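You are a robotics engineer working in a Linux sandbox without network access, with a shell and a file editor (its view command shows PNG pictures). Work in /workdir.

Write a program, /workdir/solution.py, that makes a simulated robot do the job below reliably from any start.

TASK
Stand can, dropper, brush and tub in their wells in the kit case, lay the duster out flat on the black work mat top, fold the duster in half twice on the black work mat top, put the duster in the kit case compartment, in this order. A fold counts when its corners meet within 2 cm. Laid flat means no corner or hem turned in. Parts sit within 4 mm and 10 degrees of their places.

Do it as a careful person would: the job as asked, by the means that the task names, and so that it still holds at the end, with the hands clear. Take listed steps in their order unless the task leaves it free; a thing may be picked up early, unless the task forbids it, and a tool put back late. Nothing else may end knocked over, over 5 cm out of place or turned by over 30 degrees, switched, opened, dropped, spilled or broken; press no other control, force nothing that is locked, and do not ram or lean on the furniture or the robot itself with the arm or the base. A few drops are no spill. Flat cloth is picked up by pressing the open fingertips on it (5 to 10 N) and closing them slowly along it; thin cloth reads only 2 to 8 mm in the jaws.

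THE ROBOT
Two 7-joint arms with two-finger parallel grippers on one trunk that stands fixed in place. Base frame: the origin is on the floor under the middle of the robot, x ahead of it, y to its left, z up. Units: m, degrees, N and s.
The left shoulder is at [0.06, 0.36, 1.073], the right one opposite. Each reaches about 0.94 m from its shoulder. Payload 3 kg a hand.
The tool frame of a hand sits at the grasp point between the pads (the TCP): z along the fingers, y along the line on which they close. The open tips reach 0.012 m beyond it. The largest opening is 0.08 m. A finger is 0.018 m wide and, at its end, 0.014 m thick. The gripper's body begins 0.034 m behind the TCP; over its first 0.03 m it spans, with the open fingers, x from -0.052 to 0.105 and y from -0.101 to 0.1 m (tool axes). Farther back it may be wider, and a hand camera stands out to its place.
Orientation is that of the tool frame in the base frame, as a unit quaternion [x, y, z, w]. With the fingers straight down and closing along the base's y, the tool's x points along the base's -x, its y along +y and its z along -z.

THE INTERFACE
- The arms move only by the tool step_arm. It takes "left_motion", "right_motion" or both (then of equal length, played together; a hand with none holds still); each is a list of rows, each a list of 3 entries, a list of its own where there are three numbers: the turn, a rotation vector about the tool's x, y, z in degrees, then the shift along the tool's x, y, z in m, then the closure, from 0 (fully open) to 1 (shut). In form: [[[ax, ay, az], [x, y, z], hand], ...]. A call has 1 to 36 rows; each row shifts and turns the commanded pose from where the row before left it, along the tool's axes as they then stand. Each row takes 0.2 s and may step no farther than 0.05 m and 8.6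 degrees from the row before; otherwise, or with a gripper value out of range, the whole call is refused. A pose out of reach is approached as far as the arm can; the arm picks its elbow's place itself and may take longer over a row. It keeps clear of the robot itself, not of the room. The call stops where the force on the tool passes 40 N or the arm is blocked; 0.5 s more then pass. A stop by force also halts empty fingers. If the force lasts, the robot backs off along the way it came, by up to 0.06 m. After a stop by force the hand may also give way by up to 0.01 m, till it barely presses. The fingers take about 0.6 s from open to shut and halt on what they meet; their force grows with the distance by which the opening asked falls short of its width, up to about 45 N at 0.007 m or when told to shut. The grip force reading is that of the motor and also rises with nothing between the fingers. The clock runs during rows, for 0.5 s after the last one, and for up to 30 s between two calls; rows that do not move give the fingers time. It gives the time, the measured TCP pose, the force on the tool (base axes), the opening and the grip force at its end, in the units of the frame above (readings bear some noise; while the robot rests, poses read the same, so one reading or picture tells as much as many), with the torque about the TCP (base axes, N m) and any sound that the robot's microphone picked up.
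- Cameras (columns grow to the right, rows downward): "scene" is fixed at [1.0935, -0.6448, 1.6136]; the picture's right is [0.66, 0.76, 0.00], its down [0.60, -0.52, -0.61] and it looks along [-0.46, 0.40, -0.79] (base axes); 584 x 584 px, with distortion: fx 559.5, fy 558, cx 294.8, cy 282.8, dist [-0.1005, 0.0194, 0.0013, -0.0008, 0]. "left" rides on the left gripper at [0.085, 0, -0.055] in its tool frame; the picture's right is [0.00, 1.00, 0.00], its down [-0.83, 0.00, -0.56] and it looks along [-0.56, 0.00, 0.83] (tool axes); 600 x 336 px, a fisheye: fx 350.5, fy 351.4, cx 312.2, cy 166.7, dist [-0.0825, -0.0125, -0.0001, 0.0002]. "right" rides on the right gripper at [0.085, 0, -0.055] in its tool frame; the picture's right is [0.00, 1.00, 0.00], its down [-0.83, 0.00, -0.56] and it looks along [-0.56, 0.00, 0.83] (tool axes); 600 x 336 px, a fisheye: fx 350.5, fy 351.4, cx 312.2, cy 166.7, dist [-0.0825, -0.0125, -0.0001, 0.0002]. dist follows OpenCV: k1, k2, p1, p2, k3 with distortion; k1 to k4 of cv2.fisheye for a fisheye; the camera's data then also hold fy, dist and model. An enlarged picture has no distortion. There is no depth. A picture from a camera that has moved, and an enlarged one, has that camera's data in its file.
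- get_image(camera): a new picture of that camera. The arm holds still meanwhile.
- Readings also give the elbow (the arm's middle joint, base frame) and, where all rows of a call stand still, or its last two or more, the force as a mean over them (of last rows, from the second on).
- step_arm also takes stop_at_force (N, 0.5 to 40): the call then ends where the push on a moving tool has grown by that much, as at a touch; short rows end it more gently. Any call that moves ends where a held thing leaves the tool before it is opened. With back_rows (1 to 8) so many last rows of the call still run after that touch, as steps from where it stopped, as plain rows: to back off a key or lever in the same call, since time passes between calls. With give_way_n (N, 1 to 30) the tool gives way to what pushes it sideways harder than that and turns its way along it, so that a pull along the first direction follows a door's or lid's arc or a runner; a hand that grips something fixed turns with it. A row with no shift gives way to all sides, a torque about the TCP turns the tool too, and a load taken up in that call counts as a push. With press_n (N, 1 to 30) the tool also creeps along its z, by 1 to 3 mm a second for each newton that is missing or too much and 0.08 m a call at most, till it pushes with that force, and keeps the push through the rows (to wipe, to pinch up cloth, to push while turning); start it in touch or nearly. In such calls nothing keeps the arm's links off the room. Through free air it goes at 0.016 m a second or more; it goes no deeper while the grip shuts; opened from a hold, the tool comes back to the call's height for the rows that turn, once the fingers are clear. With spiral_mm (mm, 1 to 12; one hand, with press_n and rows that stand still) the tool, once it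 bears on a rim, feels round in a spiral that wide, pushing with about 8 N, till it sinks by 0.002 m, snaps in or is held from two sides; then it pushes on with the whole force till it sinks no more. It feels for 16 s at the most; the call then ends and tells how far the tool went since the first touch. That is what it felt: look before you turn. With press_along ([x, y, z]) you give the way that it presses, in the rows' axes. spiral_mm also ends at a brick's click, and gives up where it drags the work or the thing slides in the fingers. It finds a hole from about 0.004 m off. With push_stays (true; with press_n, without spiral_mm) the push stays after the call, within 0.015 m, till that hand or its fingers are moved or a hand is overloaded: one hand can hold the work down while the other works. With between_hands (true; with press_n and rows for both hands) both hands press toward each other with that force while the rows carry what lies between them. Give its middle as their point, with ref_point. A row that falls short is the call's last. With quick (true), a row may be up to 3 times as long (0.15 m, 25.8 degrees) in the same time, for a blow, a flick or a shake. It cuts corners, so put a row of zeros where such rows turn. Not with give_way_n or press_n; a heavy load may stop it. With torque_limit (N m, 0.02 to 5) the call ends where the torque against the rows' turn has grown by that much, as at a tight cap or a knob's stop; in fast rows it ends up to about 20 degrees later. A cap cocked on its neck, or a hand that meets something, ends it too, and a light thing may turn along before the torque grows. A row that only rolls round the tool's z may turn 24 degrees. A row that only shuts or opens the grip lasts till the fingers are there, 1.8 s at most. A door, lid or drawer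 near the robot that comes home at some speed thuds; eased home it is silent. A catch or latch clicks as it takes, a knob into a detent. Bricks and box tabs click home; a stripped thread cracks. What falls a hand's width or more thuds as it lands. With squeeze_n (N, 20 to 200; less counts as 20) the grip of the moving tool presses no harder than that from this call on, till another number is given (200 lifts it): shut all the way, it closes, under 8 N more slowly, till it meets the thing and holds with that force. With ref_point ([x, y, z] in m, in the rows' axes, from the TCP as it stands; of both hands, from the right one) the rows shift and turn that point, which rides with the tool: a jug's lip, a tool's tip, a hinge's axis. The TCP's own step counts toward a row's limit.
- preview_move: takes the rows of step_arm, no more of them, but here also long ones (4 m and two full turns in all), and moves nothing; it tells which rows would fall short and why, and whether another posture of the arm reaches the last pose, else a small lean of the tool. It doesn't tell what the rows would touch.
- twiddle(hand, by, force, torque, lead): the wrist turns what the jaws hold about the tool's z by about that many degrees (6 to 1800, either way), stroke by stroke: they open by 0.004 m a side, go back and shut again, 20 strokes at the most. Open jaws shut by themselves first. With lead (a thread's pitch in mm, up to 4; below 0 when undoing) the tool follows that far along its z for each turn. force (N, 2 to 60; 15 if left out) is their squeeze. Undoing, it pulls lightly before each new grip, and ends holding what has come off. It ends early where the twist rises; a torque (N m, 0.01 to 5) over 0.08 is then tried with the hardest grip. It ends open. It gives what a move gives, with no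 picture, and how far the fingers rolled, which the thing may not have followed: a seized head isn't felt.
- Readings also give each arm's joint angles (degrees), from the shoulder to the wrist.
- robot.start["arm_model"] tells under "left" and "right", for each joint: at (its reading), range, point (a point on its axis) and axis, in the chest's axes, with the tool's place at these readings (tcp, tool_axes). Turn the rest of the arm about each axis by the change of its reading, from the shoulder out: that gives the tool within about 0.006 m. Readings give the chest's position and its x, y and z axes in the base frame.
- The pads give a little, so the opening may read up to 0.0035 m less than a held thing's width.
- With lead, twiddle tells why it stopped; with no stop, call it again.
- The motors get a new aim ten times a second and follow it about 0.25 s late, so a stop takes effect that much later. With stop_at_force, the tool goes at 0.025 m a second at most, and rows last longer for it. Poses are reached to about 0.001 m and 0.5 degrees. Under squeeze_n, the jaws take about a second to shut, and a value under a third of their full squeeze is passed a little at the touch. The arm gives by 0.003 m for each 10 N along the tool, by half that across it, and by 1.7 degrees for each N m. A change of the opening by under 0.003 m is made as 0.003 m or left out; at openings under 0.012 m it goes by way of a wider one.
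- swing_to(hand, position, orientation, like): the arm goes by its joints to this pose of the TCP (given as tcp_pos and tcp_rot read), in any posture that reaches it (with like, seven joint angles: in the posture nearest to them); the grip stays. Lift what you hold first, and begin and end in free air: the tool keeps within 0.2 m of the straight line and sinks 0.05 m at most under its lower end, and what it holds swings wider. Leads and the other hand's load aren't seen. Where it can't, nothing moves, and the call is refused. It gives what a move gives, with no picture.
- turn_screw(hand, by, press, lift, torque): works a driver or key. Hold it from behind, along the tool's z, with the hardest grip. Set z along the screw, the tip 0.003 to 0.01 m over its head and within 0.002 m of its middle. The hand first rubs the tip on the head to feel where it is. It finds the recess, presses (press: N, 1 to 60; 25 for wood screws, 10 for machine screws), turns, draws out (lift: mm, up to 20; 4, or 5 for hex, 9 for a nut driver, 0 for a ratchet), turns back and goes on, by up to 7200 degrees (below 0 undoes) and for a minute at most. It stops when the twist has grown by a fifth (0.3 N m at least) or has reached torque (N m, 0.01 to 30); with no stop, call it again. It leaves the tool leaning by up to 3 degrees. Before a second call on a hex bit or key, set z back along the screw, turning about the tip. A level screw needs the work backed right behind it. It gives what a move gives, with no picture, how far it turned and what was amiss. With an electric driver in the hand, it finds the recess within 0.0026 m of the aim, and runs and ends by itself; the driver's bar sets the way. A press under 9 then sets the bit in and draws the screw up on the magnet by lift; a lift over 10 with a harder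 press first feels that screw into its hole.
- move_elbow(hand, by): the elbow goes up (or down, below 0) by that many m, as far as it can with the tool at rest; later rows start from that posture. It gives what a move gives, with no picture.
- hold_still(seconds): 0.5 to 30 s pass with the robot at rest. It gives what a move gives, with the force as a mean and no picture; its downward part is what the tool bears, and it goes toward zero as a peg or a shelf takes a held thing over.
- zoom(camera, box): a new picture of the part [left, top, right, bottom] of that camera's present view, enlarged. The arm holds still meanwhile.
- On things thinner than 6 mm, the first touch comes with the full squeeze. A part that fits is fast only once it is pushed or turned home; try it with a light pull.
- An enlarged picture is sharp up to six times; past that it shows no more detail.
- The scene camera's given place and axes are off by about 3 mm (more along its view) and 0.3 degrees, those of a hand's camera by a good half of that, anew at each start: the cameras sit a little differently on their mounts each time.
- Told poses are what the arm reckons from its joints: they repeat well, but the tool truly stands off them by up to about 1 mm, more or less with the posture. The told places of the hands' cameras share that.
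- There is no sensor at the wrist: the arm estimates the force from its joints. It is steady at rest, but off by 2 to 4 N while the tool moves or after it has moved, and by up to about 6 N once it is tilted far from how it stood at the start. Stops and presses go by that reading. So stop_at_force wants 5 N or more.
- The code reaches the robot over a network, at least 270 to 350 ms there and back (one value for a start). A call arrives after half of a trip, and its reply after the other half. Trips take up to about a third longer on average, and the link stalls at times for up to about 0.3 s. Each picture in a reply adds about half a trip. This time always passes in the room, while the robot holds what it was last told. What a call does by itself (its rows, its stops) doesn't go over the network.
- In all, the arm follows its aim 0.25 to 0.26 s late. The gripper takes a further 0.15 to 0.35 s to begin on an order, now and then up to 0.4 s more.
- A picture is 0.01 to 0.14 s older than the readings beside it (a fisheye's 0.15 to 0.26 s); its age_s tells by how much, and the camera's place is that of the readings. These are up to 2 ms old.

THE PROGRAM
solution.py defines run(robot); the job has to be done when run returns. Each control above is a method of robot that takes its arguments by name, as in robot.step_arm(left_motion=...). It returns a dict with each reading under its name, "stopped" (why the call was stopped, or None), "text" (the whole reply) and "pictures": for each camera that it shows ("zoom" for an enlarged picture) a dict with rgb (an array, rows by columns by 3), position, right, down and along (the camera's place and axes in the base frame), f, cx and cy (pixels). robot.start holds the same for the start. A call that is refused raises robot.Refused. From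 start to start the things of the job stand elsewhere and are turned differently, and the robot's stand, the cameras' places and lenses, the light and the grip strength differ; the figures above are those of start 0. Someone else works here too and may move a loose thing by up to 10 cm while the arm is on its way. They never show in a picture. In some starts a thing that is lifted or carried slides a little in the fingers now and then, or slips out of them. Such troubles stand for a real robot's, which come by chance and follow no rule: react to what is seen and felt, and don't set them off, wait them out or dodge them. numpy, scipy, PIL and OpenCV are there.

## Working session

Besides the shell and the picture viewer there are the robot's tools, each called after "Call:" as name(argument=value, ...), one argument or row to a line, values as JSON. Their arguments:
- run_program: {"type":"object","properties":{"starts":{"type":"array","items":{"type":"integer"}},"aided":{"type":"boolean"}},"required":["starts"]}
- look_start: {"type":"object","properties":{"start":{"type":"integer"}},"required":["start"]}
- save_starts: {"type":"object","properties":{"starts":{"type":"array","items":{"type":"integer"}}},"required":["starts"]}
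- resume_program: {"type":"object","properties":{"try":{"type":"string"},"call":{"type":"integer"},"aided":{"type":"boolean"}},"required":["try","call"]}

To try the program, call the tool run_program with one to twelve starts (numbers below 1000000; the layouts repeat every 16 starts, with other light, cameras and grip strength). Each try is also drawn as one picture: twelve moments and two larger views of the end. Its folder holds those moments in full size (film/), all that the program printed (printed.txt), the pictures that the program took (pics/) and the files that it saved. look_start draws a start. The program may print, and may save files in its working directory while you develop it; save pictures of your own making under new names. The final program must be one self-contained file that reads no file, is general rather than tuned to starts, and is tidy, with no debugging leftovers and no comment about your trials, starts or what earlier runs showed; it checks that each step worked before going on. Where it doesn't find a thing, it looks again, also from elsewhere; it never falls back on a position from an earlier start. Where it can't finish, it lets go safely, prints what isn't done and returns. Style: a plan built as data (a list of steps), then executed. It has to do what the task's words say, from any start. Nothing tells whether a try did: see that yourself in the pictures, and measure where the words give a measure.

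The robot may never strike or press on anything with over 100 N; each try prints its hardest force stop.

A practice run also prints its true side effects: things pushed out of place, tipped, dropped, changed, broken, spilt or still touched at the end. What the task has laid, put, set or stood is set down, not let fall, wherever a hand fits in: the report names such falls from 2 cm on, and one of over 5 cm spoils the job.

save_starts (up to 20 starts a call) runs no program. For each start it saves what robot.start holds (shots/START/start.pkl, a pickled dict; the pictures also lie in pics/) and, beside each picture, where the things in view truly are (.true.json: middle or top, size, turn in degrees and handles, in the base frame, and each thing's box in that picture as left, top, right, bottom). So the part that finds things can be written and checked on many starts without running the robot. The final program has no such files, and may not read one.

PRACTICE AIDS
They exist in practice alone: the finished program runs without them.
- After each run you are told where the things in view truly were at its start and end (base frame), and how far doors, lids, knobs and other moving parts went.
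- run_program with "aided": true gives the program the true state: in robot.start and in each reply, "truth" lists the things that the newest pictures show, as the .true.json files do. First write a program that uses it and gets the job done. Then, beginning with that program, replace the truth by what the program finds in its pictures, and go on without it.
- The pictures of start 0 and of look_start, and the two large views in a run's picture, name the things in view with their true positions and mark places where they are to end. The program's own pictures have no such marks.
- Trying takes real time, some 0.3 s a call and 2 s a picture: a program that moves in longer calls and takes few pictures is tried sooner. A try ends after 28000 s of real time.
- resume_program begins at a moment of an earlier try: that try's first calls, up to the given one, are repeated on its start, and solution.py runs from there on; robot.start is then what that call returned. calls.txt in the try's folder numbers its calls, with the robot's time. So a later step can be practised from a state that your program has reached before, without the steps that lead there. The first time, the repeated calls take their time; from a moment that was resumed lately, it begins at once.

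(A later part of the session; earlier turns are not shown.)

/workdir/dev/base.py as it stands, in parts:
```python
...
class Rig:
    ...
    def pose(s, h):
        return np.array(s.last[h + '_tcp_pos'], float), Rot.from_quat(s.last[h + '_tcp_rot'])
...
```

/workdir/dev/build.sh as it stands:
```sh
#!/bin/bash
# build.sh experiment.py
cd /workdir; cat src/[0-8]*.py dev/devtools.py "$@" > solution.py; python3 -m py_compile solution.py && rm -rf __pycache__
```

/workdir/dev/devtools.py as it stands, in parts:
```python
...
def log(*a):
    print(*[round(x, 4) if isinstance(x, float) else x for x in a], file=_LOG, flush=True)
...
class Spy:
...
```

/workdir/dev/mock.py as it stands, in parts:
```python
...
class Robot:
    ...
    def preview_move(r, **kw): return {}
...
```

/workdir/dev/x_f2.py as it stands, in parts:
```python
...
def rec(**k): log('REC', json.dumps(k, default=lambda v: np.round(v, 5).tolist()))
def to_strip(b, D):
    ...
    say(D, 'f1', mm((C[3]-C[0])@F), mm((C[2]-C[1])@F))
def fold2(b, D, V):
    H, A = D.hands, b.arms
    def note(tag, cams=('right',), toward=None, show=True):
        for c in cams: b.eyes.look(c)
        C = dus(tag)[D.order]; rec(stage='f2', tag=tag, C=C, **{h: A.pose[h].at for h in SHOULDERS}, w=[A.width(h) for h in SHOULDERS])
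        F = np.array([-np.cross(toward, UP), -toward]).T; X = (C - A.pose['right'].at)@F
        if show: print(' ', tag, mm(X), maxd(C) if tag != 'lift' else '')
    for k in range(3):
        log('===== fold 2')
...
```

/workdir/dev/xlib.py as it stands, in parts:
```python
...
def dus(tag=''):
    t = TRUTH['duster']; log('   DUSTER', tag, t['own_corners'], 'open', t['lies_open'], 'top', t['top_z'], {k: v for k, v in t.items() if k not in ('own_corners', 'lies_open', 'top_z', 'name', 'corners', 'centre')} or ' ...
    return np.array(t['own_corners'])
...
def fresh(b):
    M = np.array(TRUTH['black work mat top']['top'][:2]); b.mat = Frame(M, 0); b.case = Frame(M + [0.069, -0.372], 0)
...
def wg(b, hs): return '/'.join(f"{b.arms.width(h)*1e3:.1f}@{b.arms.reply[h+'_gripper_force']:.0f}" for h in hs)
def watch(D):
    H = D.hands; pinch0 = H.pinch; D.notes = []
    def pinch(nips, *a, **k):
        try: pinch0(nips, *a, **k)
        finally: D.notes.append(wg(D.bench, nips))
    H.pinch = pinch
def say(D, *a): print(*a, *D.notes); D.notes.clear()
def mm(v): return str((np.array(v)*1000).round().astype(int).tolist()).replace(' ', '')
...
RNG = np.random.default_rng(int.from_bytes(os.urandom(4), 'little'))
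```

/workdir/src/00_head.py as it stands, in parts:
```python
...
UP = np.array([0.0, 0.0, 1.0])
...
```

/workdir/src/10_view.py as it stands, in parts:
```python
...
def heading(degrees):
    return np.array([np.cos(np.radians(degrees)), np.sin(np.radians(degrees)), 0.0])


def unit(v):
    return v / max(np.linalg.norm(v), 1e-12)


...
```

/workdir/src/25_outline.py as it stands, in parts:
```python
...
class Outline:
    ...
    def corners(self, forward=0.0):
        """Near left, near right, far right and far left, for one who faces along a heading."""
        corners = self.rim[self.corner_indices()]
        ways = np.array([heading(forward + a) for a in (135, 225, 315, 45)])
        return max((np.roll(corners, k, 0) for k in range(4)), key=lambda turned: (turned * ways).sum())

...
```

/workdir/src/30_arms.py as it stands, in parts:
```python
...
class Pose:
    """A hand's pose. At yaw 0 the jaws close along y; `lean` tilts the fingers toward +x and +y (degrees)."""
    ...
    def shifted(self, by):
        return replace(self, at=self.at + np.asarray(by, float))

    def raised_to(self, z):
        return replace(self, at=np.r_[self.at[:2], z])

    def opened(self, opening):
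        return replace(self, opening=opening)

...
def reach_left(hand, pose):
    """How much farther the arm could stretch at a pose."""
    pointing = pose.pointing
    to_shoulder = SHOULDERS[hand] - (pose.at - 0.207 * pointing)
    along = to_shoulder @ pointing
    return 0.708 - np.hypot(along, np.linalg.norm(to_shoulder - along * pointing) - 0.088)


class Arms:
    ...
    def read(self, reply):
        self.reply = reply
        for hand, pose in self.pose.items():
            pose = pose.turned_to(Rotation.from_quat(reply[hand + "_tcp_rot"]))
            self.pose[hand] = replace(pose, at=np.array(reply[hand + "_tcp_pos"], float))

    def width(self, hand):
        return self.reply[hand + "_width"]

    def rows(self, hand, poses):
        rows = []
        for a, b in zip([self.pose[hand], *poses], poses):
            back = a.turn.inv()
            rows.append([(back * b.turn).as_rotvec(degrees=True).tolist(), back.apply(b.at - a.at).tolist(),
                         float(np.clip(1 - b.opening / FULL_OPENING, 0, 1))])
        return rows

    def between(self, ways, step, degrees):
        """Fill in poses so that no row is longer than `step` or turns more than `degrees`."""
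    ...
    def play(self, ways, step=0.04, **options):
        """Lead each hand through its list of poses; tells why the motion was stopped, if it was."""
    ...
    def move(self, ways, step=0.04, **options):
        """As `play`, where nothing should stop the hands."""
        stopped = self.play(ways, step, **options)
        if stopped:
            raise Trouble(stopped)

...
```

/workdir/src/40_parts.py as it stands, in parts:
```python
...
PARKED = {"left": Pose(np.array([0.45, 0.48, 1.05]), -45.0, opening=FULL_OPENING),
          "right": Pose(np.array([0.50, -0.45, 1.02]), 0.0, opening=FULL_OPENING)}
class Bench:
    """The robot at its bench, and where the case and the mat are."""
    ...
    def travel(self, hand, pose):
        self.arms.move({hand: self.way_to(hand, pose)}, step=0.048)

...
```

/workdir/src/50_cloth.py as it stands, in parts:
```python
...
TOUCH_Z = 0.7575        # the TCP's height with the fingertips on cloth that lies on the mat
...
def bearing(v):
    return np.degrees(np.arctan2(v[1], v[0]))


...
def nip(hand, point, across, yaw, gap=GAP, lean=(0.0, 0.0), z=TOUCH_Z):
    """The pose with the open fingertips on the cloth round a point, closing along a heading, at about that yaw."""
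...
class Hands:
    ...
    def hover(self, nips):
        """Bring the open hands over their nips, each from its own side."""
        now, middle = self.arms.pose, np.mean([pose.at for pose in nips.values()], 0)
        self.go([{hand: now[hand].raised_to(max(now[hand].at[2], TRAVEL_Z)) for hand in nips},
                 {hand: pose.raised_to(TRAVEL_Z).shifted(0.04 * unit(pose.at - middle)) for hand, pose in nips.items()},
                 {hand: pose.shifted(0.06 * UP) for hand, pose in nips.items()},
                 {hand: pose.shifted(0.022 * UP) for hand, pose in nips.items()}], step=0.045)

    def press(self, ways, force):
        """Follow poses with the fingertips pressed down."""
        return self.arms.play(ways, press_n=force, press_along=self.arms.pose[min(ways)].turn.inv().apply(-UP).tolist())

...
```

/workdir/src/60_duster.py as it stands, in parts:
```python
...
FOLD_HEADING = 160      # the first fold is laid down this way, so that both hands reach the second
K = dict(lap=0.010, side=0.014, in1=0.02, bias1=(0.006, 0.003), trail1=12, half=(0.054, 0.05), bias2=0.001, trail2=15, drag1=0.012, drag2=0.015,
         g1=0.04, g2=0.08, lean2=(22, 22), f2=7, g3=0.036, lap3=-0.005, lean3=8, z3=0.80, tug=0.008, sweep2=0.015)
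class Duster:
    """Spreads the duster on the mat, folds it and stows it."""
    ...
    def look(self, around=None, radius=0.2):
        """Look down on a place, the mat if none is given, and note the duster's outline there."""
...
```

```bash
cd /workdir && sed -i 's/bias1=(0.006, 0.003)/bias1=(0.001, 0.001)/' src/60_duster.py && python3 - <<'E'
s=open('/workdir/dev/x_f2.py').read()
head=s[:s.index('def fold2')]
open('/workdir/dev/x_strip.py','w').write(head)
open('/workdir/dev/x_f3.py','w').write('''
def trials(b, D, n):
    H, A = D.hands, b.arms; Q = D.outline.corners(FOLD_HEADING + 180); C0 = dus('strip')[D.order]
    t0 = unit((C0[2]+C0[1]-C0[3]-C0[0])*[1,1,0]); closed0 = ((Q[0]+Q[1])/2 - C0.mean(0)) @ np.array([np.cross(t0, UP), t0]).T
    print('closed', mm(closed0)); k0 = RNG.integers(4)
    for k in range(n):
        mode, gap = [('A', 0.056), ('B', 0.056), ('A', 0.068), ('B', 0.068)][(k + k0) % 4]
        log('===== trial', k); C = dus('before')[D.order]; toward = unit((C[2]+C[1]-C[3]-C[0])*[1,1,0]); across = np.cross(toward, UP); F = np.array([-across, -toward]).T
        off = RNG.uniform(-0.003, 0.003, 2); m = C.mean(0)
        at = {'left': m + (closed0[0]-0.010)*across + (closed0[1]-off[0])*toward, 'right': m + 0.013*across - off[1]*toward}
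        N = {h: nip(h, at[h], bearing(toward), bearing(across) - 90 - side * 90, gap, -side * 22 * across[:2], TOUCH_Z + 0.001) for h, side in (('left', 1), ('right', -1))}
        if k == 0: H.hover(N)
        else: A.play({h: [p.shifted(0.012*UP)] for h, p in N.items()})
        A.play({h: [p] for h, p in N.items()}, step=0.006, stop_at_force=7)
        G = {h: A.pose[h].opened(gap) for h in N}; stop = 0.016 if mode == 'B' else 0.008
        H.press({h: [p.opened(w) for w in [gap]*4 + [*np.linspace(gap, stop, int((gap-stop)/0.0045)+1)[1:]] + ([0,0,0] if mode == 'A' else [stop, stop])] for h, p in G.items()}, 7)
        w0 = wg(b, N)
        def free(hs): A.play({h: [G[h].raised_to(N[h].at[2] + 0.003).opened(w) for w in (0.016, 0.016, 0.016, 0.011, 0.006, 0, 0, 0)] for h in hs})
        if mode == 'B': free(list(N))
        elif max(A.width(h) for h in N) > 0.0055: free([h for h in N if A.width(h) > 0.0055])
        w1 = wg(b, N); G = {h: A.pose[h].opened(0) for h in N}
        A.play({h: [G[h].raised_to(0.818)] for h in N}, step=0.02); b.eyes.look('left'); b.eyes.look('right'); C1 = dus('lift')[D.order]
        rec(stage='f2', tag='lift', C=C1, C0=C, mode=mode, gap=gap, off=off, **{h: A.pose[h].at for h in N}, w=[A.width(h) for h in N])
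        print(mode, int(gap*1e3), mm(off), w0 if mode == 'A' else '', w1 if w1 != w0 else '', mm((C-m)@F), mm((C1-m)@F))
        A.play({h: [G[h].raised_to(N[h].at[2])] for h in N}, step=0.02)
        H.press({h: [A.pose[h].opened(w) for w in [0, 0, *np.linspace(0.01, gap+0.003, 9), gap+0.003]] for h in N}, 6)
        A.play({h: [A.pose[h].shifted(0.016*UP)] for h in N}); b.eyes.look('right')
def run(robot):
    b = Bench(Spy(robot)); D = Duster(b); watch(D); fresh(b)
    try:
        b.travel('right', PARKED['right']); to_strip(b, D); trials(b, D, 6)
    except Exception as e:
        log(traceback.format_exc()); say(D, 'FAIL', repr(e)[:150])
''')
E
bash dev/build.sh dev/xlib.py dev/x_strip.py dev/x_f3.py && python3 dev/mock.py 4 | tail -2 && grep -A8 Traceback /tmp/log.txt
```

```text
A 56 [-2,-2] 3.0@0/3.0@0  [[-96,85],[-105,-98],[105,-84],[96,97]] [[-96,85],[-105,-98],[105,-84],[96,97]]
B 56 [-2,2]  3.0@0/3.0@0 [[-96,85],[-105,-98],[105,-84],[96,97]] [[-96,85],[-105,-98],[105,-84],[96,97]]
```

Call:
run_program(
  starts=[4,8,20,24,36,40],
  aided=true,
)

```text
start 4: the program ran to its end; ended at 307 s after 106 calls; force stops 1, the hardest at 40 N; side effects: ck duster is still touched; picture: runs/036_start4/film.png
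truly, at the start (base frame, m): spray can middle [0.896, -0.428, 0.794], turned 105.0 degrees; oil dropper middle [0.709, -0.367, 0.777], turned 77.0 degrees; dusting brush middle [0.78, -0.343, 0.785], turned 126.0 degrees; swab tub middle [0.847, -0.353, 0.779], turned 93.0 degrees; duster middle [0.672, 0.145, 0.756], its own corners [[0.592, 0.24, 0.746], [0.564, 0.058, 0.745], [0.774, 0.051, 0.745], [0.784, 0.231, 0.745]], 54% lying open; black work mat top top [0.73, -0.145, 0.742], turned -90.0 degrees; kit case compartment top [0.675, -0.517, 0.744], turned -90.0 degrees; kit case middle [0.71, -0.517, 0.757], turned -90.0 degrees; rag dish middle [0.674, 0.145, 0.751], turned -92.0 degrees; new battery middle [0.62, 0.288, 0.771], turned -82.0 degrees; thick lens middle [0.718, 0.36, 0.85], turned -90.0 degrees; reflector cup middle [0.718, 0.36, 0.833], turned -90.0 degrees; lantern head middle [0.718, 0.36, 0.825], turned -90.0 degrees; light puck middle [0.718, 0.36, 0.826], turned -90.0 degrees
truly, at the end (base frame, m): spray can middle [0.896, -0.428, 0.794], turned 105.0 degrees; oil dropper middle [0.709, -0.367, 0.777], turned 77.0 degrees; dusting brush middle [0.78, -0.343, 0.785], turned 126.0 degrees; swab tub middle [0.847, -0.353, 0.779], turned 93.0 degrees; duster middle [0.707, -0.099, 0.761], its own corners [[0.786, -0.112, 0.743], [0.704, -0.142, 0.753], [0.751, -0.121, 0.768], [0.746, -0.111, 0.756]], 22% lying open; black work mat top top [0.73, -0.145, 0.742], turned -90.0 degrees; rag dish middle [0.674, 0.145, 0.751], turned -92.0 degrees; new battery middle [0.62, 0.288, 0.771], turned -82.0 degrees; scrap tray middle [0.862, 0.26, 0.755], turned -90.0 degrees; lantern body middle [0.718, 0.36, 0.769], turned -90.0 degrees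; kit case middle [0.71, -0.517, 0.757], turned -90.0 degrees; light puck middle [0.718, 0.36, 0.826], turned -90.0 degrees; lantern head middle [0.718, 0.36, 0.825], turned -90.0 degrees; reflector cup middle [0.718, 0.36, 0.833], turned -90.0 degrees; thick lens middle [0.718, 0.36, 0.85], turned -90.0 degrees
f1 [8,2] [2,2] 2.4@24/2.2@24
closed [127,2]
A 68 [-2,0] 4.3@16/5.5@22  [[-4,134],[-1,-136],[1,-134],[4,136]] [[-2,78],[-2,-80],[1,-78],[3,80]]
B 68 [-1,-3]  4.3@24/6.7@6 [[-2,81],[-2,-83],[2,-81],[2,84]] [[-18,46],[-12,-20],[-8,-22],[-15,53]]
A 56 [1,3] 6.0@19/7.7@15 7.0@5/8.4@6 [[-4,72],[-3,-69],[3,-84],[4,81]] [[-4,12],[-6,-22],[-4,-32],[0,10]]
B 56 [2,2]  3.4@24/4.8@24 [[-5,31],[-5,-20],[5,-72],[5,61]] [[-5,5],[-4,-2],[-3,-25],[1,51]]
A 68 [2,2] 2.9@24/8.6@4 2.9@24/7.2@3 [[-2,27],[4,-35],[-4,-76],[2,83]] [[-8,-11],[4,-7],[-4,-45],[21,45]]
B 68 [-2,-3]  15.6@0/15.8@2 [[2,6],[10,6],[-10,-87],[-2,75]] [[-9,-6],[1,-6],[-9,-44],[20,-10]]

start 8: the program ran to its end; ended at 344 s after 105 calls; force stops 0; side effects: ck duster is still touched; picture: runs/036_start8/film.png
truly, at the start (base frame, m): spray can middle [0.843, -0.365, 0.794], turned -91.0 degrees; oil dropper middle [0.934, -0.328, 0.777], turned 92.0 degrees; dusting brush middle [0.694, -0.348, 0.785], turned 26.0 degrees; swab tub middle [0.785, -0.347, 0.779], turned -89.0 degrees; duster middle [0.676, 0.14, 0.756], its own corners [[0.595, 0.234, 0.746], [0.568, 0.053, 0.745], [0.778, 0.045, 0.745], [0.787, 0.226, 0.745]], 54% lying open; black work mat top top [0.73, -0.145, 0.742], turned -90.0 degrees; kit case compartment top [0.675, -0.517, 0.744], turned -90.0 degrees; rag dish middle [0.678, 0.139, 0.751], turned -92.0 degrees; new battery middle [0.62, 0.288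, 0.771], turned -82.0 degrees; thick lens middle [0.718, 0.36, 0.85], turned -90.0 degrees; lantern head middle [0.718, 0.36, 0.825], turned -90.0 degrees; lantern body middle [0.718, 0.36, 0.769], turned -90.0 degrees
truly, at the end (base frame, m): spray can middle [0.843, -0.365, 0.794], turned -91.0 degrees; oil dropper middle [0.934, -0.328, 0.777], turned 92.0 degrees; dusting brush middle [0.694, -0.348, 0.785], turned 26.0 degrees; swab tub middle [0.785, -0.347, 0.779], turned -89.0 degrees; duster middle [0.684, -0.149, 0.754], its own corners [[0.783, -0.097, 0.743], [0.686, -0.258, 0.743], [0.704, -0.23, 0.743], [0.749, -0.148, 0.743]], 30% lying open; black work mat top top [0.73, -0.145, 0.742], turned -90.0 degrees; kit case compartment top [0.675, -0.517, 0.744], turned -90.0 degrees; rag dish middle [0.678, 0.139, 0.751], turned -92.0 degrees; kit case middle [0.71, -0.517, 0.757], turned -90.0 degrees; new battery middle [0.62, 0.288, 0.771], turned -82.0 degrees
f1 [6,-1] [2,2] 2.2@34/2.2@29
closed [123,1]
B 68 [1,2]  4.5@8/8.5@44 [[-3,135],[-1,-135],[1,-133],[3,133]] [[-7,85],[-3,-73],[-1,-72],[-2,82]]
A 56 [2,2] 7.5@35/7.7@6 8.5@21/6.0@12 [[2,96],[0,-100],[0,-102],[-2,106]] [[11,43],[-6,-64],[-7,-65],[12,55]]
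B 56 [1,-1]  8.0@15/5.0@10 [[4,77],[0,-84],[0,-87],[-4,93]] [[-18,31],[-13,-54],[-11,-53],[-22,51]]
A 68 [-2,-2] 11.8@0/11.2@2 2.7@44/6.3@19 [[0,62],[0,-70],[0,-75],[0,83]] [[0,-5],[-19,-19],[-13,-28],[1,32]]
B 68 [-1,0]  3.0@44/7.0@16 [[2,24],[-2,-43],[2,-76],[-2,95]] [[2,11],[0,-19],[-1,-39],[-7,61]]
A 56 [0,0] 3.2@37/7.5@35 3.2@38/7.3@9 [[-2,37],[1,-50],[-1,-81],[2,93]] [[6,18],[4,-15],[4,-42],[5,76]]

start 20: the program ran to its end; ended at 290 s after 105 calls; force stops 1, the hardest at 40 N; side effects: ck duster is still touched; picture: runs/036_start20/film.png
truly, at the start (base frame, m): spray can middle [0.896, -0.428, 0.794], turned 105.0 degrees; oil dropper middle [0.709, -0.367, 0.777], turned 77.0 degrees; dusting brush middle [0.78, -0.343, 0.785], turned 126.0 degrees; swab tub middle [0.847, -0.353, 0.779], turned 93.0 degrees; duster middle [0.672, 0.145, 0.756], its own corners [[0.592, 0.24, 0.746], [0.564, 0.058, 0.745], [0.774, 0.051, 0.745], [0.784, 0.231, 0.745]], 54% lying open; black work mat top top [0.73, -0.145, 0.742], turned -90.0 degrees; kit case compartment top [0.675, -0.517, 0.744], turned -90.0 degrees; rag dish middle [0.674, 0.145, 0.751], turned -92.0 degrees; new battery middle [0.62, 0.288, 0.771], turned -82.0 degrees; sponge middle [0.2, -0.67, 0.776]
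truly, at the end (base frame, m): spray can middle [0.896, -0.428, 0.794], turned 105.0 degrees; oil dropper middle [0.709, -0.367, 0.777], turned 77.0 degrees; dusting brush middle [0.78, -0.343, 0.785], turned 126.0 degrees; swab tub middle [0.847, -0.353, 0.779], turned 93.0 degrees; duster middle [0.706, -0.123, 0.758], its own corners [[0.785, -0.088, 0.743], [0.72, -0.201, 0.743], [0.741, -0.17, 0.743], [0.764, -0.123, 0.743]], 21% lying open; black work mat top top [0.73, -0.145, 0.742], turned -90.0 degrees; kit case compartment top [0.675, -0.517, 0.744], turned -90.0 degrees; rag dish middle [0.674, 0.145, 0.751], turned -92.0 degrees; kit case middle [0.71, -0.517, 0.757], turned -90.0 degrees; new battery middle [0.62, 0.288, 0.771], turned -82.0 degrees; scrap tray middle [0.862, 0.26, 0.755], turned -90.0 degrees
f1 [8,3] [1,3] 2.3@33/2.2@27
closed [128,3]
A 56 [-3,-2] 3.4@34/7.0@4 3.4@34/4.9@36 [[-4,134],[-1,-136],[1,-134],[4,136]] [[0,74],[-1,-82],[0,-79],[7,76]]
B 56 [-3,0]  3.1@37/10.3@32 [[-2,83],[1,-85],[-1,-85],[2,87]] [[-10,50],[-4,-34],[-2,-34],[-4,55]]
A 68 [3,-3] 3.4@33/7.7@8 3.4@33/7.4@12 [[-4,67],[3,-57],[-3,-85],[4,75]] [[-2,13],[8,-8],[3,-23],[4,28]]
B 68 [-1,-2]  4.5@37/8.3@16 [[0,36],[6,-36],[-6,-65],[0,66]] [[-10,20],[5,-11],[-3,-23],[-8,40]]
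A 56 [1,2] 4.5@28/7.6@33 4.5@28/8.3@13 [[2,47],[5,-52],[-5,-71],[-2,76]] [[-4,20],[-8,-23],[-3,-34],[-1,43]]
B 56 [-2,1]  15.7@0/15.7@1 [[2,44],[4,-46],[-4,-71],[-2,74]] [[7,-8],[-1,-14],[1,-32],[13,16]]

start 24: the program ran to its end; ended at 323 s after 105 calls; force stops 0; side effects: ck duster is still touched; picture: runs/036_start24/film.png
truly, at the start (base frame, m): spray can middle [0.843, -0.365, 0.794], turned -91.0 degrees; oil dropper middle [0.934, -0.328, 0.777], turned 92.0 degrees; dusting brush middle [0.694, -0.348, 0.785], turned 26.0 degrees; swab tub middle [0.785, -0.347, 0.779], turned -89.0 degrees; duster middle [0.676, 0.14, 0.756], its own corners [[0.595, 0.234, 0.746], [0.568, 0.053, 0.745], [0.778, 0.045, 0.745], [0.787, 0.226, 0.745]], 54% lying open; black work mat top top [0.73, -0.145, 0.742], turned -90.0 degrees; kit case compartment top [0.675, -0.517, 0.744], turned -90.0 degrees; rag dish middle [0.678, 0.139, 0.751], turned -92.0 degrees; thick lens middle [0.718, 0.36, 0.85], turned -90.0 degrees; reflector cup middle [0.718, 0.36, 0.833], turned -90.0 degrees; new battery middle [0.62, 0.288, 0.771], turned -82.0 degrees; lantern head middle [0.718, 0.36, 0.825], turned -90.0 degrees; kit case middle [0.71, -0.517, 0.757], turned -90.0 degrees; lantern body middle [0.718, 0.36, 0.769], turned -90.0 degrees; scrap tray middle [0.862, 0.26, 0.755], turned -90.0 degrees
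truly, at the end (base frame, m): spray can middle [0.843, -0.365, 0.794], turned -91.0 degrees; oil dropper middle [0.934, -0.328, 0.777], turned 92.0 degrees; dusting brush middle [0.694, -0.348, 0.785], turned 26.0 degrees; swab tub middle [0.785, -0.347, 0.779], turned -89.0 degrees; duster middle [0.682, -0.158, 0.751], its own corners [[0.796, -0.11, 0.743], [0.714, -0.264, 0.743], [0.725, -0.237, 0.743], [0.781, -0.13, 0.744]], 39% lying open; black work mat top top [0.73, -0.145, 0.742], turned -90.0 degrees; rag dish middle [0.678, 0.139, 0.751], turned -92.0 degrees; kit case middle [0.71, -0.517, 0.757], turned -90.0 degrees; new battery middle [0.62, 0.288, 0.771], turned -82.0 degrees; scrap tray middle [0.862, 0.26, 0.755], turned -90.0 degrees
f1 [7,1] [1,0] 2.2@36/2.1@34
closed [127,3]
A 56 [0,-1] 3.2@39/8.9@4 3.2@38/4.0@39 [[-3,134],[0,-135],[0,-135],[3,135]] [[2,73],[10,-74],[12,-73],[6,79]]
B 56 [2,2]  3.4@39/8.1@33 [[-1,105],[1,-109],[-1,-112],[1,116]] [[-7,78],[-8,-68],[-8,-72],[0,80]]
A 68 [0,2] 11.1@39/5.0@33 10.3@38/5.0@33 [[4,80],[0,-91],[0,-98],[-4,108]] [[7,41],[0,-44],[-1,-54],[10,60]]
B 68 [0,-2]  6.7@10/3.7@5 [[0,63],[-1,-66],[1,-80],[0,83]] [[-9,17],[4,-60],[4,-75],[-13,43]]
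A 56 [-2,-2] 6.7@6/2.9@29 5.6@9/2.9@28 [[4,68],[1,-76],[-1,-91],[-4,100]] [[10,17],[-2,-49],[-2,-67],[17,43]]
B 56 [3,-1]  3.4@39/2.5@38 [[0,51],[-2,-53],[2,-80],[0,82]] [[3,11],[-6,-57],[-10,-84],[6,22]]

start 36: the program ran to its end; ended at 343 s after 105 calls; force stops 0; side effects: ck duster is still touched; picture: runs/036_start36/film.png
truly, at the start (base frame, m): spray can middle [0.896, -0.428, 0.794], turned 105.0 degrees; oil dropper middle [0.709, -0.367, 0.777], turned 77.0 degrees; dusting brush middle [0.78, -0.343, 0.785], turned 126.0 degrees; swab tub middle [0.847, -0.353, 0.779], turned 93.0 degrees; duster middle [0.672, 0.145, 0.756], its own corners [[0.592, 0.24, 0.746], [0.564, 0.058, 0.745], [0.774, 0.051, 0.745], [0.784, 0.231, 0.745]], 54% lying open; black work mat top top [0.73, -0.145, 0.742], turned -90.0 degrees; kit case compartment top [0.675, -0.517, 0.744], turned -90.0 degrees; rag dish middle [0.674, 0.145, 0.751], turned -92.0 degrees; new battery middle [0.62, 0.288, 0.771], turned -82.0 degrees; thick lens middle [0.718, 0.36, 0.85], turned -90.0 degrees
truly, at the end (base frame, m): spray can middle [0.896, -0.428, 0.794], turned 105.0 degrees; oil dropper middle [0.709, -0.367, 0.777], turned 77.0 degrees; dusting brush middle [0.78, -0.343, 0.785], turned 126.0 degrees; swab tub middle [0.847, -0.353, 0.779], turned 93.0 degrees; duster middle [0.682, -0.148, 0.752], its own corners [[0.784, -0.089, 0.743], [0.726, -0.229, 0.744], [0.716, -0.232, 0.743], [0.769, -0.107, 0.743]], 37% lying open; black work mat top top [0.73, -0.145, 0.742], turned -90.0 degrees; kit case compartment top [0.675, -0.517, 0.744], turned -90.0 degrees; rag dish middle [0.674, 0.145, 0.751], turned -92.0 degrees;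 kit case middle [0.71, -0.517, 0.757], turned -90.0 degrees; new battery middle [0.62, 0.288, 0.771], turned -82.0 degrees
f1 [6,2] [5,3] 2.2@26/2.2@29
closed [126,2]
B 56 [-1,-3]  3.1@39/9.0@39 [[-3,134],[-3,-136],[3,-133],[3,135]] [[0,88],[-10,-86],[1,-78],[4,87]]
A 68 [1,3] 3.6@39/9.5@37 3.6@39/4.5@39 [[-1,107],[-7,-112],[7,-104],[1,109]] [[-6,60],[-3,-77],[8,-68],[-4,63]]
B 68 [0,1]  3.1@39/7.3@10 [[1,98],[-5,-108],[5,-100],[-1,109]] [[0,56],[-12,-65],[-5,-53],[0,72]]
A 56 [-2,0] 3.6@26/8.1@5 3.6@26/6.7@5 [[-1,98],[-4,-109],[4,-104],[1,114]] [[-1,63],[6,-43],[6,-40],[-3,87]]
B 56 [-2,-2]  5.6@6/7.6@16 [[0,89],[-1,-104],[1,-104],[0,119]] [[-7,46],[-2,-51],[3,-46],[-7,77]]
A 68 [0,1] 4.2@35/5.9@39 4.2@34/7.3@12 [[-3,67],[-3,-86],[3,-91],[3,110]] [[1,44],[-13,-44],[-4,-41],[12,63]]

start 40: the program ran to its end; ended at 312 s after 106 calls; force stops 2, the hardest at 40 N; side effects: none; picture: runs/036_start40/film.png
truly, at the start (base frame, m): spray can middle [0.843, -0.365, 0.794], turned -91.0 degrees; oil dropper middle [0.934, -0.328, 0.777], turned 92.0 degrees; dusting brush middle [0.694, -0.348, 0.785], turned 26.0 degrees; swab tub middle [0.785, -0.347, 0.779], turned -89.0 degrees; duster middle [0.676, 0.14, 0.756], its own corners [[0.595, 0.234, 0.746], [0.568, 0.053, 0.745], [0.778, 0.045, 0.745], [0.787, 0.226, 0.745]], 54% lying open; black work mat top top [0.73, -0.145, 0.742], turned -90.0 degrees; kit case compartment top [0.675, -0.517, 0.744], turned -90.0 degrees; rag dish middle [0.678, 0.139, 0.751], turned -92.0 degrees; new battery middle [0.62, 0.288, 0.771], turned -82.0 degrees; thick lens middle [0.718, 0.36, 0.85], turned -90.0 degrees; reflector cup middle [0.718, 0.36, 0.833], turned -90.0 degrees; lantern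 head middle [0.718, 0.36, 0.825], turned -90.0 degrees; light puck middle [0.718, 0.36, 0.826], turned -90.0 degrees
truly, at the end (base frame, m): spray can middle [0.843, -0.365, 0.794], turned -91.0 degrees; oil dropper middle [0.934, -0.328, 0.777], turned 92.0 degrees; dusting brush middle [0.694, -0.348, 0.785], turned 26.0 degrees; swab tub middle [0.785, -0.347, 0.779], turned -89.0 degrees; duster middle [0.696, -0.153, 0.76], its own corners [[0.78, -0.138, 0.743], [0.702, -0.232, 0.743], [0.71, -0.194, 0.743], [0.764, -0.154, 0.743]], 22% lying open; black work mat top top [0.73, -0.145, 0.742], turned -90.0 degrees; rag dish middle [0.678, 0.139, 0.751], turned -92.0 degrees; kit case middle [0.71, -0.517, 0.757], turned -90.0 degrees; new battery middle [0.62, 0.288, 0.771], turned -82.0 degrees; scrap tray middle [0.862, 0.26, 0.755], turned -90.0 degrees
f1 [2,3] [4,4] 2.4@23/2.1@26
closed [126,2]
A 56 [-2,0] 8.4@4/3.9@32 3.3@32/3.9@32 [[-1,133],[-2,-137],[2,-133],[1,136]] [[0,78],[0,-77],[3,-75],[3,79]]
B 56 [-2,-3]  3.6@32/4.2@32 [[0,104],[-1,-107],[1,-109],[0,112]] [[5,61],[-10,-67],[-6,-66],[5,69]]
A 68 [0,2] 4.5@21/9.9@27 4.5@20/7.5@13 [[2,101],[-2,-109],[2,-107],[-2,115]] [[23,44],[-8,-68],[-7,-66],[28,47]]
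B 68 [1,2]  8.1@10/5.4@7 [[-2,82],[0,-85],[0,-86],[2,90]] [[-3,19],[-5,-31],[-4,-33],[-11,37]]
A 56 [-2,3] 8.4@32/8.7@4 5.7@33/6.3@9 [[6,63],[-1,-72],[1,-77],[-6,87]] [[-4,14],[-19,-19],[-13,-24],[-12,52]]
B 56 [-2,1]  5.4@0/5.7@32 [[4,62],[-9,-67],[9,-83],[-4,88]] [[-1,24],[-16,-19],[10,-36],[-14,48]]
```

```bash
cd /workdir && cat dev/x_p2.py | cut -c1-250; cat dev/lib.py dev/util.py | cut -c1-200; cat > /tmp/t.py <<'E'
import sys; sys.path.insert(0,'/workdir/dev')
from lib import *
for M in ((0.73,-0.145),(0.73,-0.195),(0.78,-0.145)):
  for Hd in (160,150,140):
    a=np.radians(180-Hd); cx=-0.168+0.134*np.sin(a)+0.067*np.cos(a)+0.008
    c=np.r_[M[0]+cx,M[1]+0.005,0.758]; ac=heading(Hd); t=heading(Hd+90)
    out=[]
    for lam in (22,14,6,0):
        R=Pose(c-0.054*ac,0,lam*ac[:2]); out.append(round(reach_left('right',R)*1000))
    L=Pose(c+0.056*ac,0,-24*ac[:2])
    print(M,Hd,round(cx,3),out,round(reach_left('left',L)*1000))
E
python3 /tmp/t.py
```

```text
def run(robot):
    b = Bench(Spy(robot))
    try:
        do_parts(b, {6: {'dropper': 0.4, 'tub': 0.5}, 9: {'can': 0.55, 'brush': 0.5}}.get(layout()))
        b.eyes.look('scene')
        log('===== cloth'); dish_to_mat(b, away=True)
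    except Exception as e:
        log(traceback.format_exc()); print('FAIL', repr(e))
import glob, os, time
from util import load, plane, save, data, tile, pickle, json
for f in sorted(glob.glob('/workdir/src/[0-8]*.py')): exec(compile(open(f).read(), f, 'exec'))
NAMES={'can':'spray can','dropper':'oil dropper','brush':'dusting brush','tub':'swab tub'}
def dots(im, v, P, c=(0,255,255), r=1):
    for q in v.project(np.reshape(P,(-1,3))):
        if q[0]>-100: cv2.circle(im,(int(q[0]*16),int(q[1]*16)),r*16,c,-1,cv2.LINE_AA,4)
    return im
import json, numpy as np, cv2, sys
sys.path.insert(0,'/workdir/dev')
from base import project
def load(path):
    path = path.replace('.png','')
    c = {k:(np.array(v) if isinstance(v,list) else v) for k,v in json.load(open(path+'.json')).items()}
    c['rgb'] = cv2.imread(path+'.png')[:,:,::-1].copy()
    return c
def plane(cam, o, u, v, nu, nv, px, grid=0.01):
    U,V = np.meshgrid(np.arange(nu)*px, np.arange(nv)*px)
    P = np.array(o)+U[...,None]*np.array(u)+V[...,None]*np.array(v)
    q = project(cam,P.reshape(-1,3)).reshape(nv,nu,2).astype(np.float32)
    im = cv2.remap(cam['rgb'],q[...,0],q[...,1],cv2.INTER_LINEAR)
    if grid:
        s=int(round(grid/px)); im[::s,::3]=(255,0,255); im[::3,::s]=(255,0,255)
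    return im
def save(p,im): cv2.imwrite(p,np.ascontiguousarray(im[:,:,::-1]))
import pickle
def data(run):
    T, log = pickle.load(open(f'/workdir/runs/{run}/data.pkl','rb'))
    for e in log:
        for k in ('cam','zoom'):
            if k in e: e[k]['rgb'] = cv2.imdecode(e[k].pop('png'), 1)
    return T, log
def tile(ims, cols, w):
    ims=[cv2.resize(i,(w,int(w*i.shape[0]/i.shape[1])),interpolation=cv2.INTER_AREA) for i in ims]
    rows=[]
    for k in range(0,len(ims),cols):
        r=ims[k:k+cols]; h=max(i.shape[0] for i in r); m=np.zeros((h,w*cols,3),np.uint8)
        for j,i in enumerate(r): m[:i.shape[0],j*w:(j+1)*w]=i
        rows.append(m)
    return np.vstack(rows)
(0.73, -0.145) 160 -0.051 [22, 47, 71, 87] 104
(0.73, -0.145) 150 -0.035 [21, 43, 64, 78] 97
(0.73, -0.145) 140 -0.023 [25, 44, 62, 73] 89
(0.73, -0.195) 160 -0.051 [32, 58, 83, 100] 71
(0.73, -0.195) 150 -0.035 [29, 52, 75, 90] 65
(0.73, -0.195) 140 -0.023 [32, 53, 72, 85] 59
(0.78, -0.145) 160 -0.051 [-26, -1, 23, 40] 67
(0.78, -0.145) 150 -0.035 [-28, -5, 16, 31] 59
(0.78, -0.145) 140 -0.023 [-23, -4, 13, 26] 50
```

```bash
cd /workdir && cat > dev/x_pv.py <<'E'
def run(robot):
    b = Bench(Spy(robot)); A = b.arms
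    def pair(c, Hd, lr, ll, trail, z, sp=0.112):
        ac, t = heading(Hd), heading(Hd+90); c = np.r_[c, z]
        return {'left': Pose(c+sp/2*ac, Hd-180, (-ll*ac - trail*t)[:2], 0.06), 'right': Pose(c-sp/2*ac, Hd, (lr*ac - trail*t)[:2], 0.06)}
    P = pair([0.68,-0.15], 150, 22, 22, 0, 0.95, 0.2)
    A.move({h: [A.pose[h].raised_to(1.0), p] for h, p in P.items()}, step=0.048)
    def ok(P):
        W = A.between({h: [p] for h, p in P.items()}, 0.1, 20)
        r = A.robot.preview_move(**{h+'_motion': A.rows(h, w) for h, w in W.items()}); t = ' '.join(str(v) for k, v in r.items() if 'fall short' in k)
        log(t)
        return '.' if not t else 'c' if 'other arm' in t or 'meet' in t else 'r' if 'reach' in t else '?'
    for name, c, z, trail in (('pinch1', (0.729,-0.14), 0.76, 0), ('start1', (0.765,-0.085), 0.89, 20), ('end1', (0.71,-0.22), 0.765, 10), ('start4', (0.74,-0.085), 0.89, 20), ('end0', (0.66,-0.27), 0.765, 15)):
        print(name, *[f'{Hd}:' + ''.join(ok(pair(c, Hd, lr, 25, trail, z)) for lr in (18, 14, 10, 6, 0)) for Hd in (160, 150, 140, 130)])
E
bash dev/build.sh dev/xlib.py dev/x_pv.py && python3 dev/mock.py 4 | tail -2
```

```text
start4 160:..... 150:..... 140:..... 130:.....
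end0 160:..... 150:..... 140:..... 130:.....
```

Call:
run_program(
  starts=[1],
  aided=true,
)

```text
start 1: the program ran to its end; ended at 37 s after 101 calls; force stops 0; side effects: none; picture: runs/037_start1/film.png
truly, at the start (base frame, m): spray can middle [0.773, -0.356, 0.794], turned -177.0 degrees; oil dropper middle [0.687, -0.364, 0.777], turned 154.0 degrees; dusting brush middle [0.614, -0.33, 0.786], turned 77.0 degrees; swab tub middle [0.942, -0.356, 0.779], turned -161.0 degrees; duster middle [0.738, 0.13, 0.756], its own corners [[0.653, 0.221, 0.746], [0.634, 0.039, 0.745], [0.844, 0.04, 0.745], [0.845, 0.221, 0.745]], 54% lying open; black work mat top top [0.78, -0.145, 0.742], turned -90.0 degrees; kit case compartment top [0.725, -0.517, 0.744], turned -90.0 degrees; rag dish middle [0.74, 0.13, 0.751], turned -90.0 degrees; new battery middle [0.67, 0.288, 0.771], turned -82.0 degrees; kit case middle [0.76, -0.517, 0.757], turned -90.0 degrees; thick lens middle [0.768, 0.36, 0.85], turned -90.0 degrees
truly, at the end (base frame, m): spray can middle [0.773, -0.356, 0.794], turned -177.0 degrees; oil dropper middle [0.687, -0.364, 0.777], turned 154.0 degrees; dusting brush middle [0.614, -0.33, 0.786], turned 77.0 degrees; swab tub middle [0.942, -0.356, 0.779], turned -161.0 degrees; duster middle [0.738, 0.13, 0.756], its own corners [[0.653, 0.221, 0.746], [0.634, 0.039, 0.745], [0.844, 0.04, 0.745], [0.845, 0.221, 0.745]], 54% lying open; black work mat top top [0.78, -0.145, 0.742], turned -90.0 degrees; kit case compartment top [0.725, -0.517, 0.744], turned -90.0 degrees; rag dish middle [0.74, 0.13, 0.751], turned -90.0 degrees; kit case middle [0.76, -0.517, 0.757], turned -90.0 degrees; new battery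 middle [0.67, 0.288, 0.771], turned -82.0 degrees
pinch1 160:....c 150:....c 140:..... 130:.....
start1 160:...cc 150:....c 140:....c 130:.....
end1 160:....c 150:....c 140:....c 130:....c
start4 160:....c 150:....c 140:....c 130:.....
end0 160:..... 150:....c 140:....c 130:....c
```

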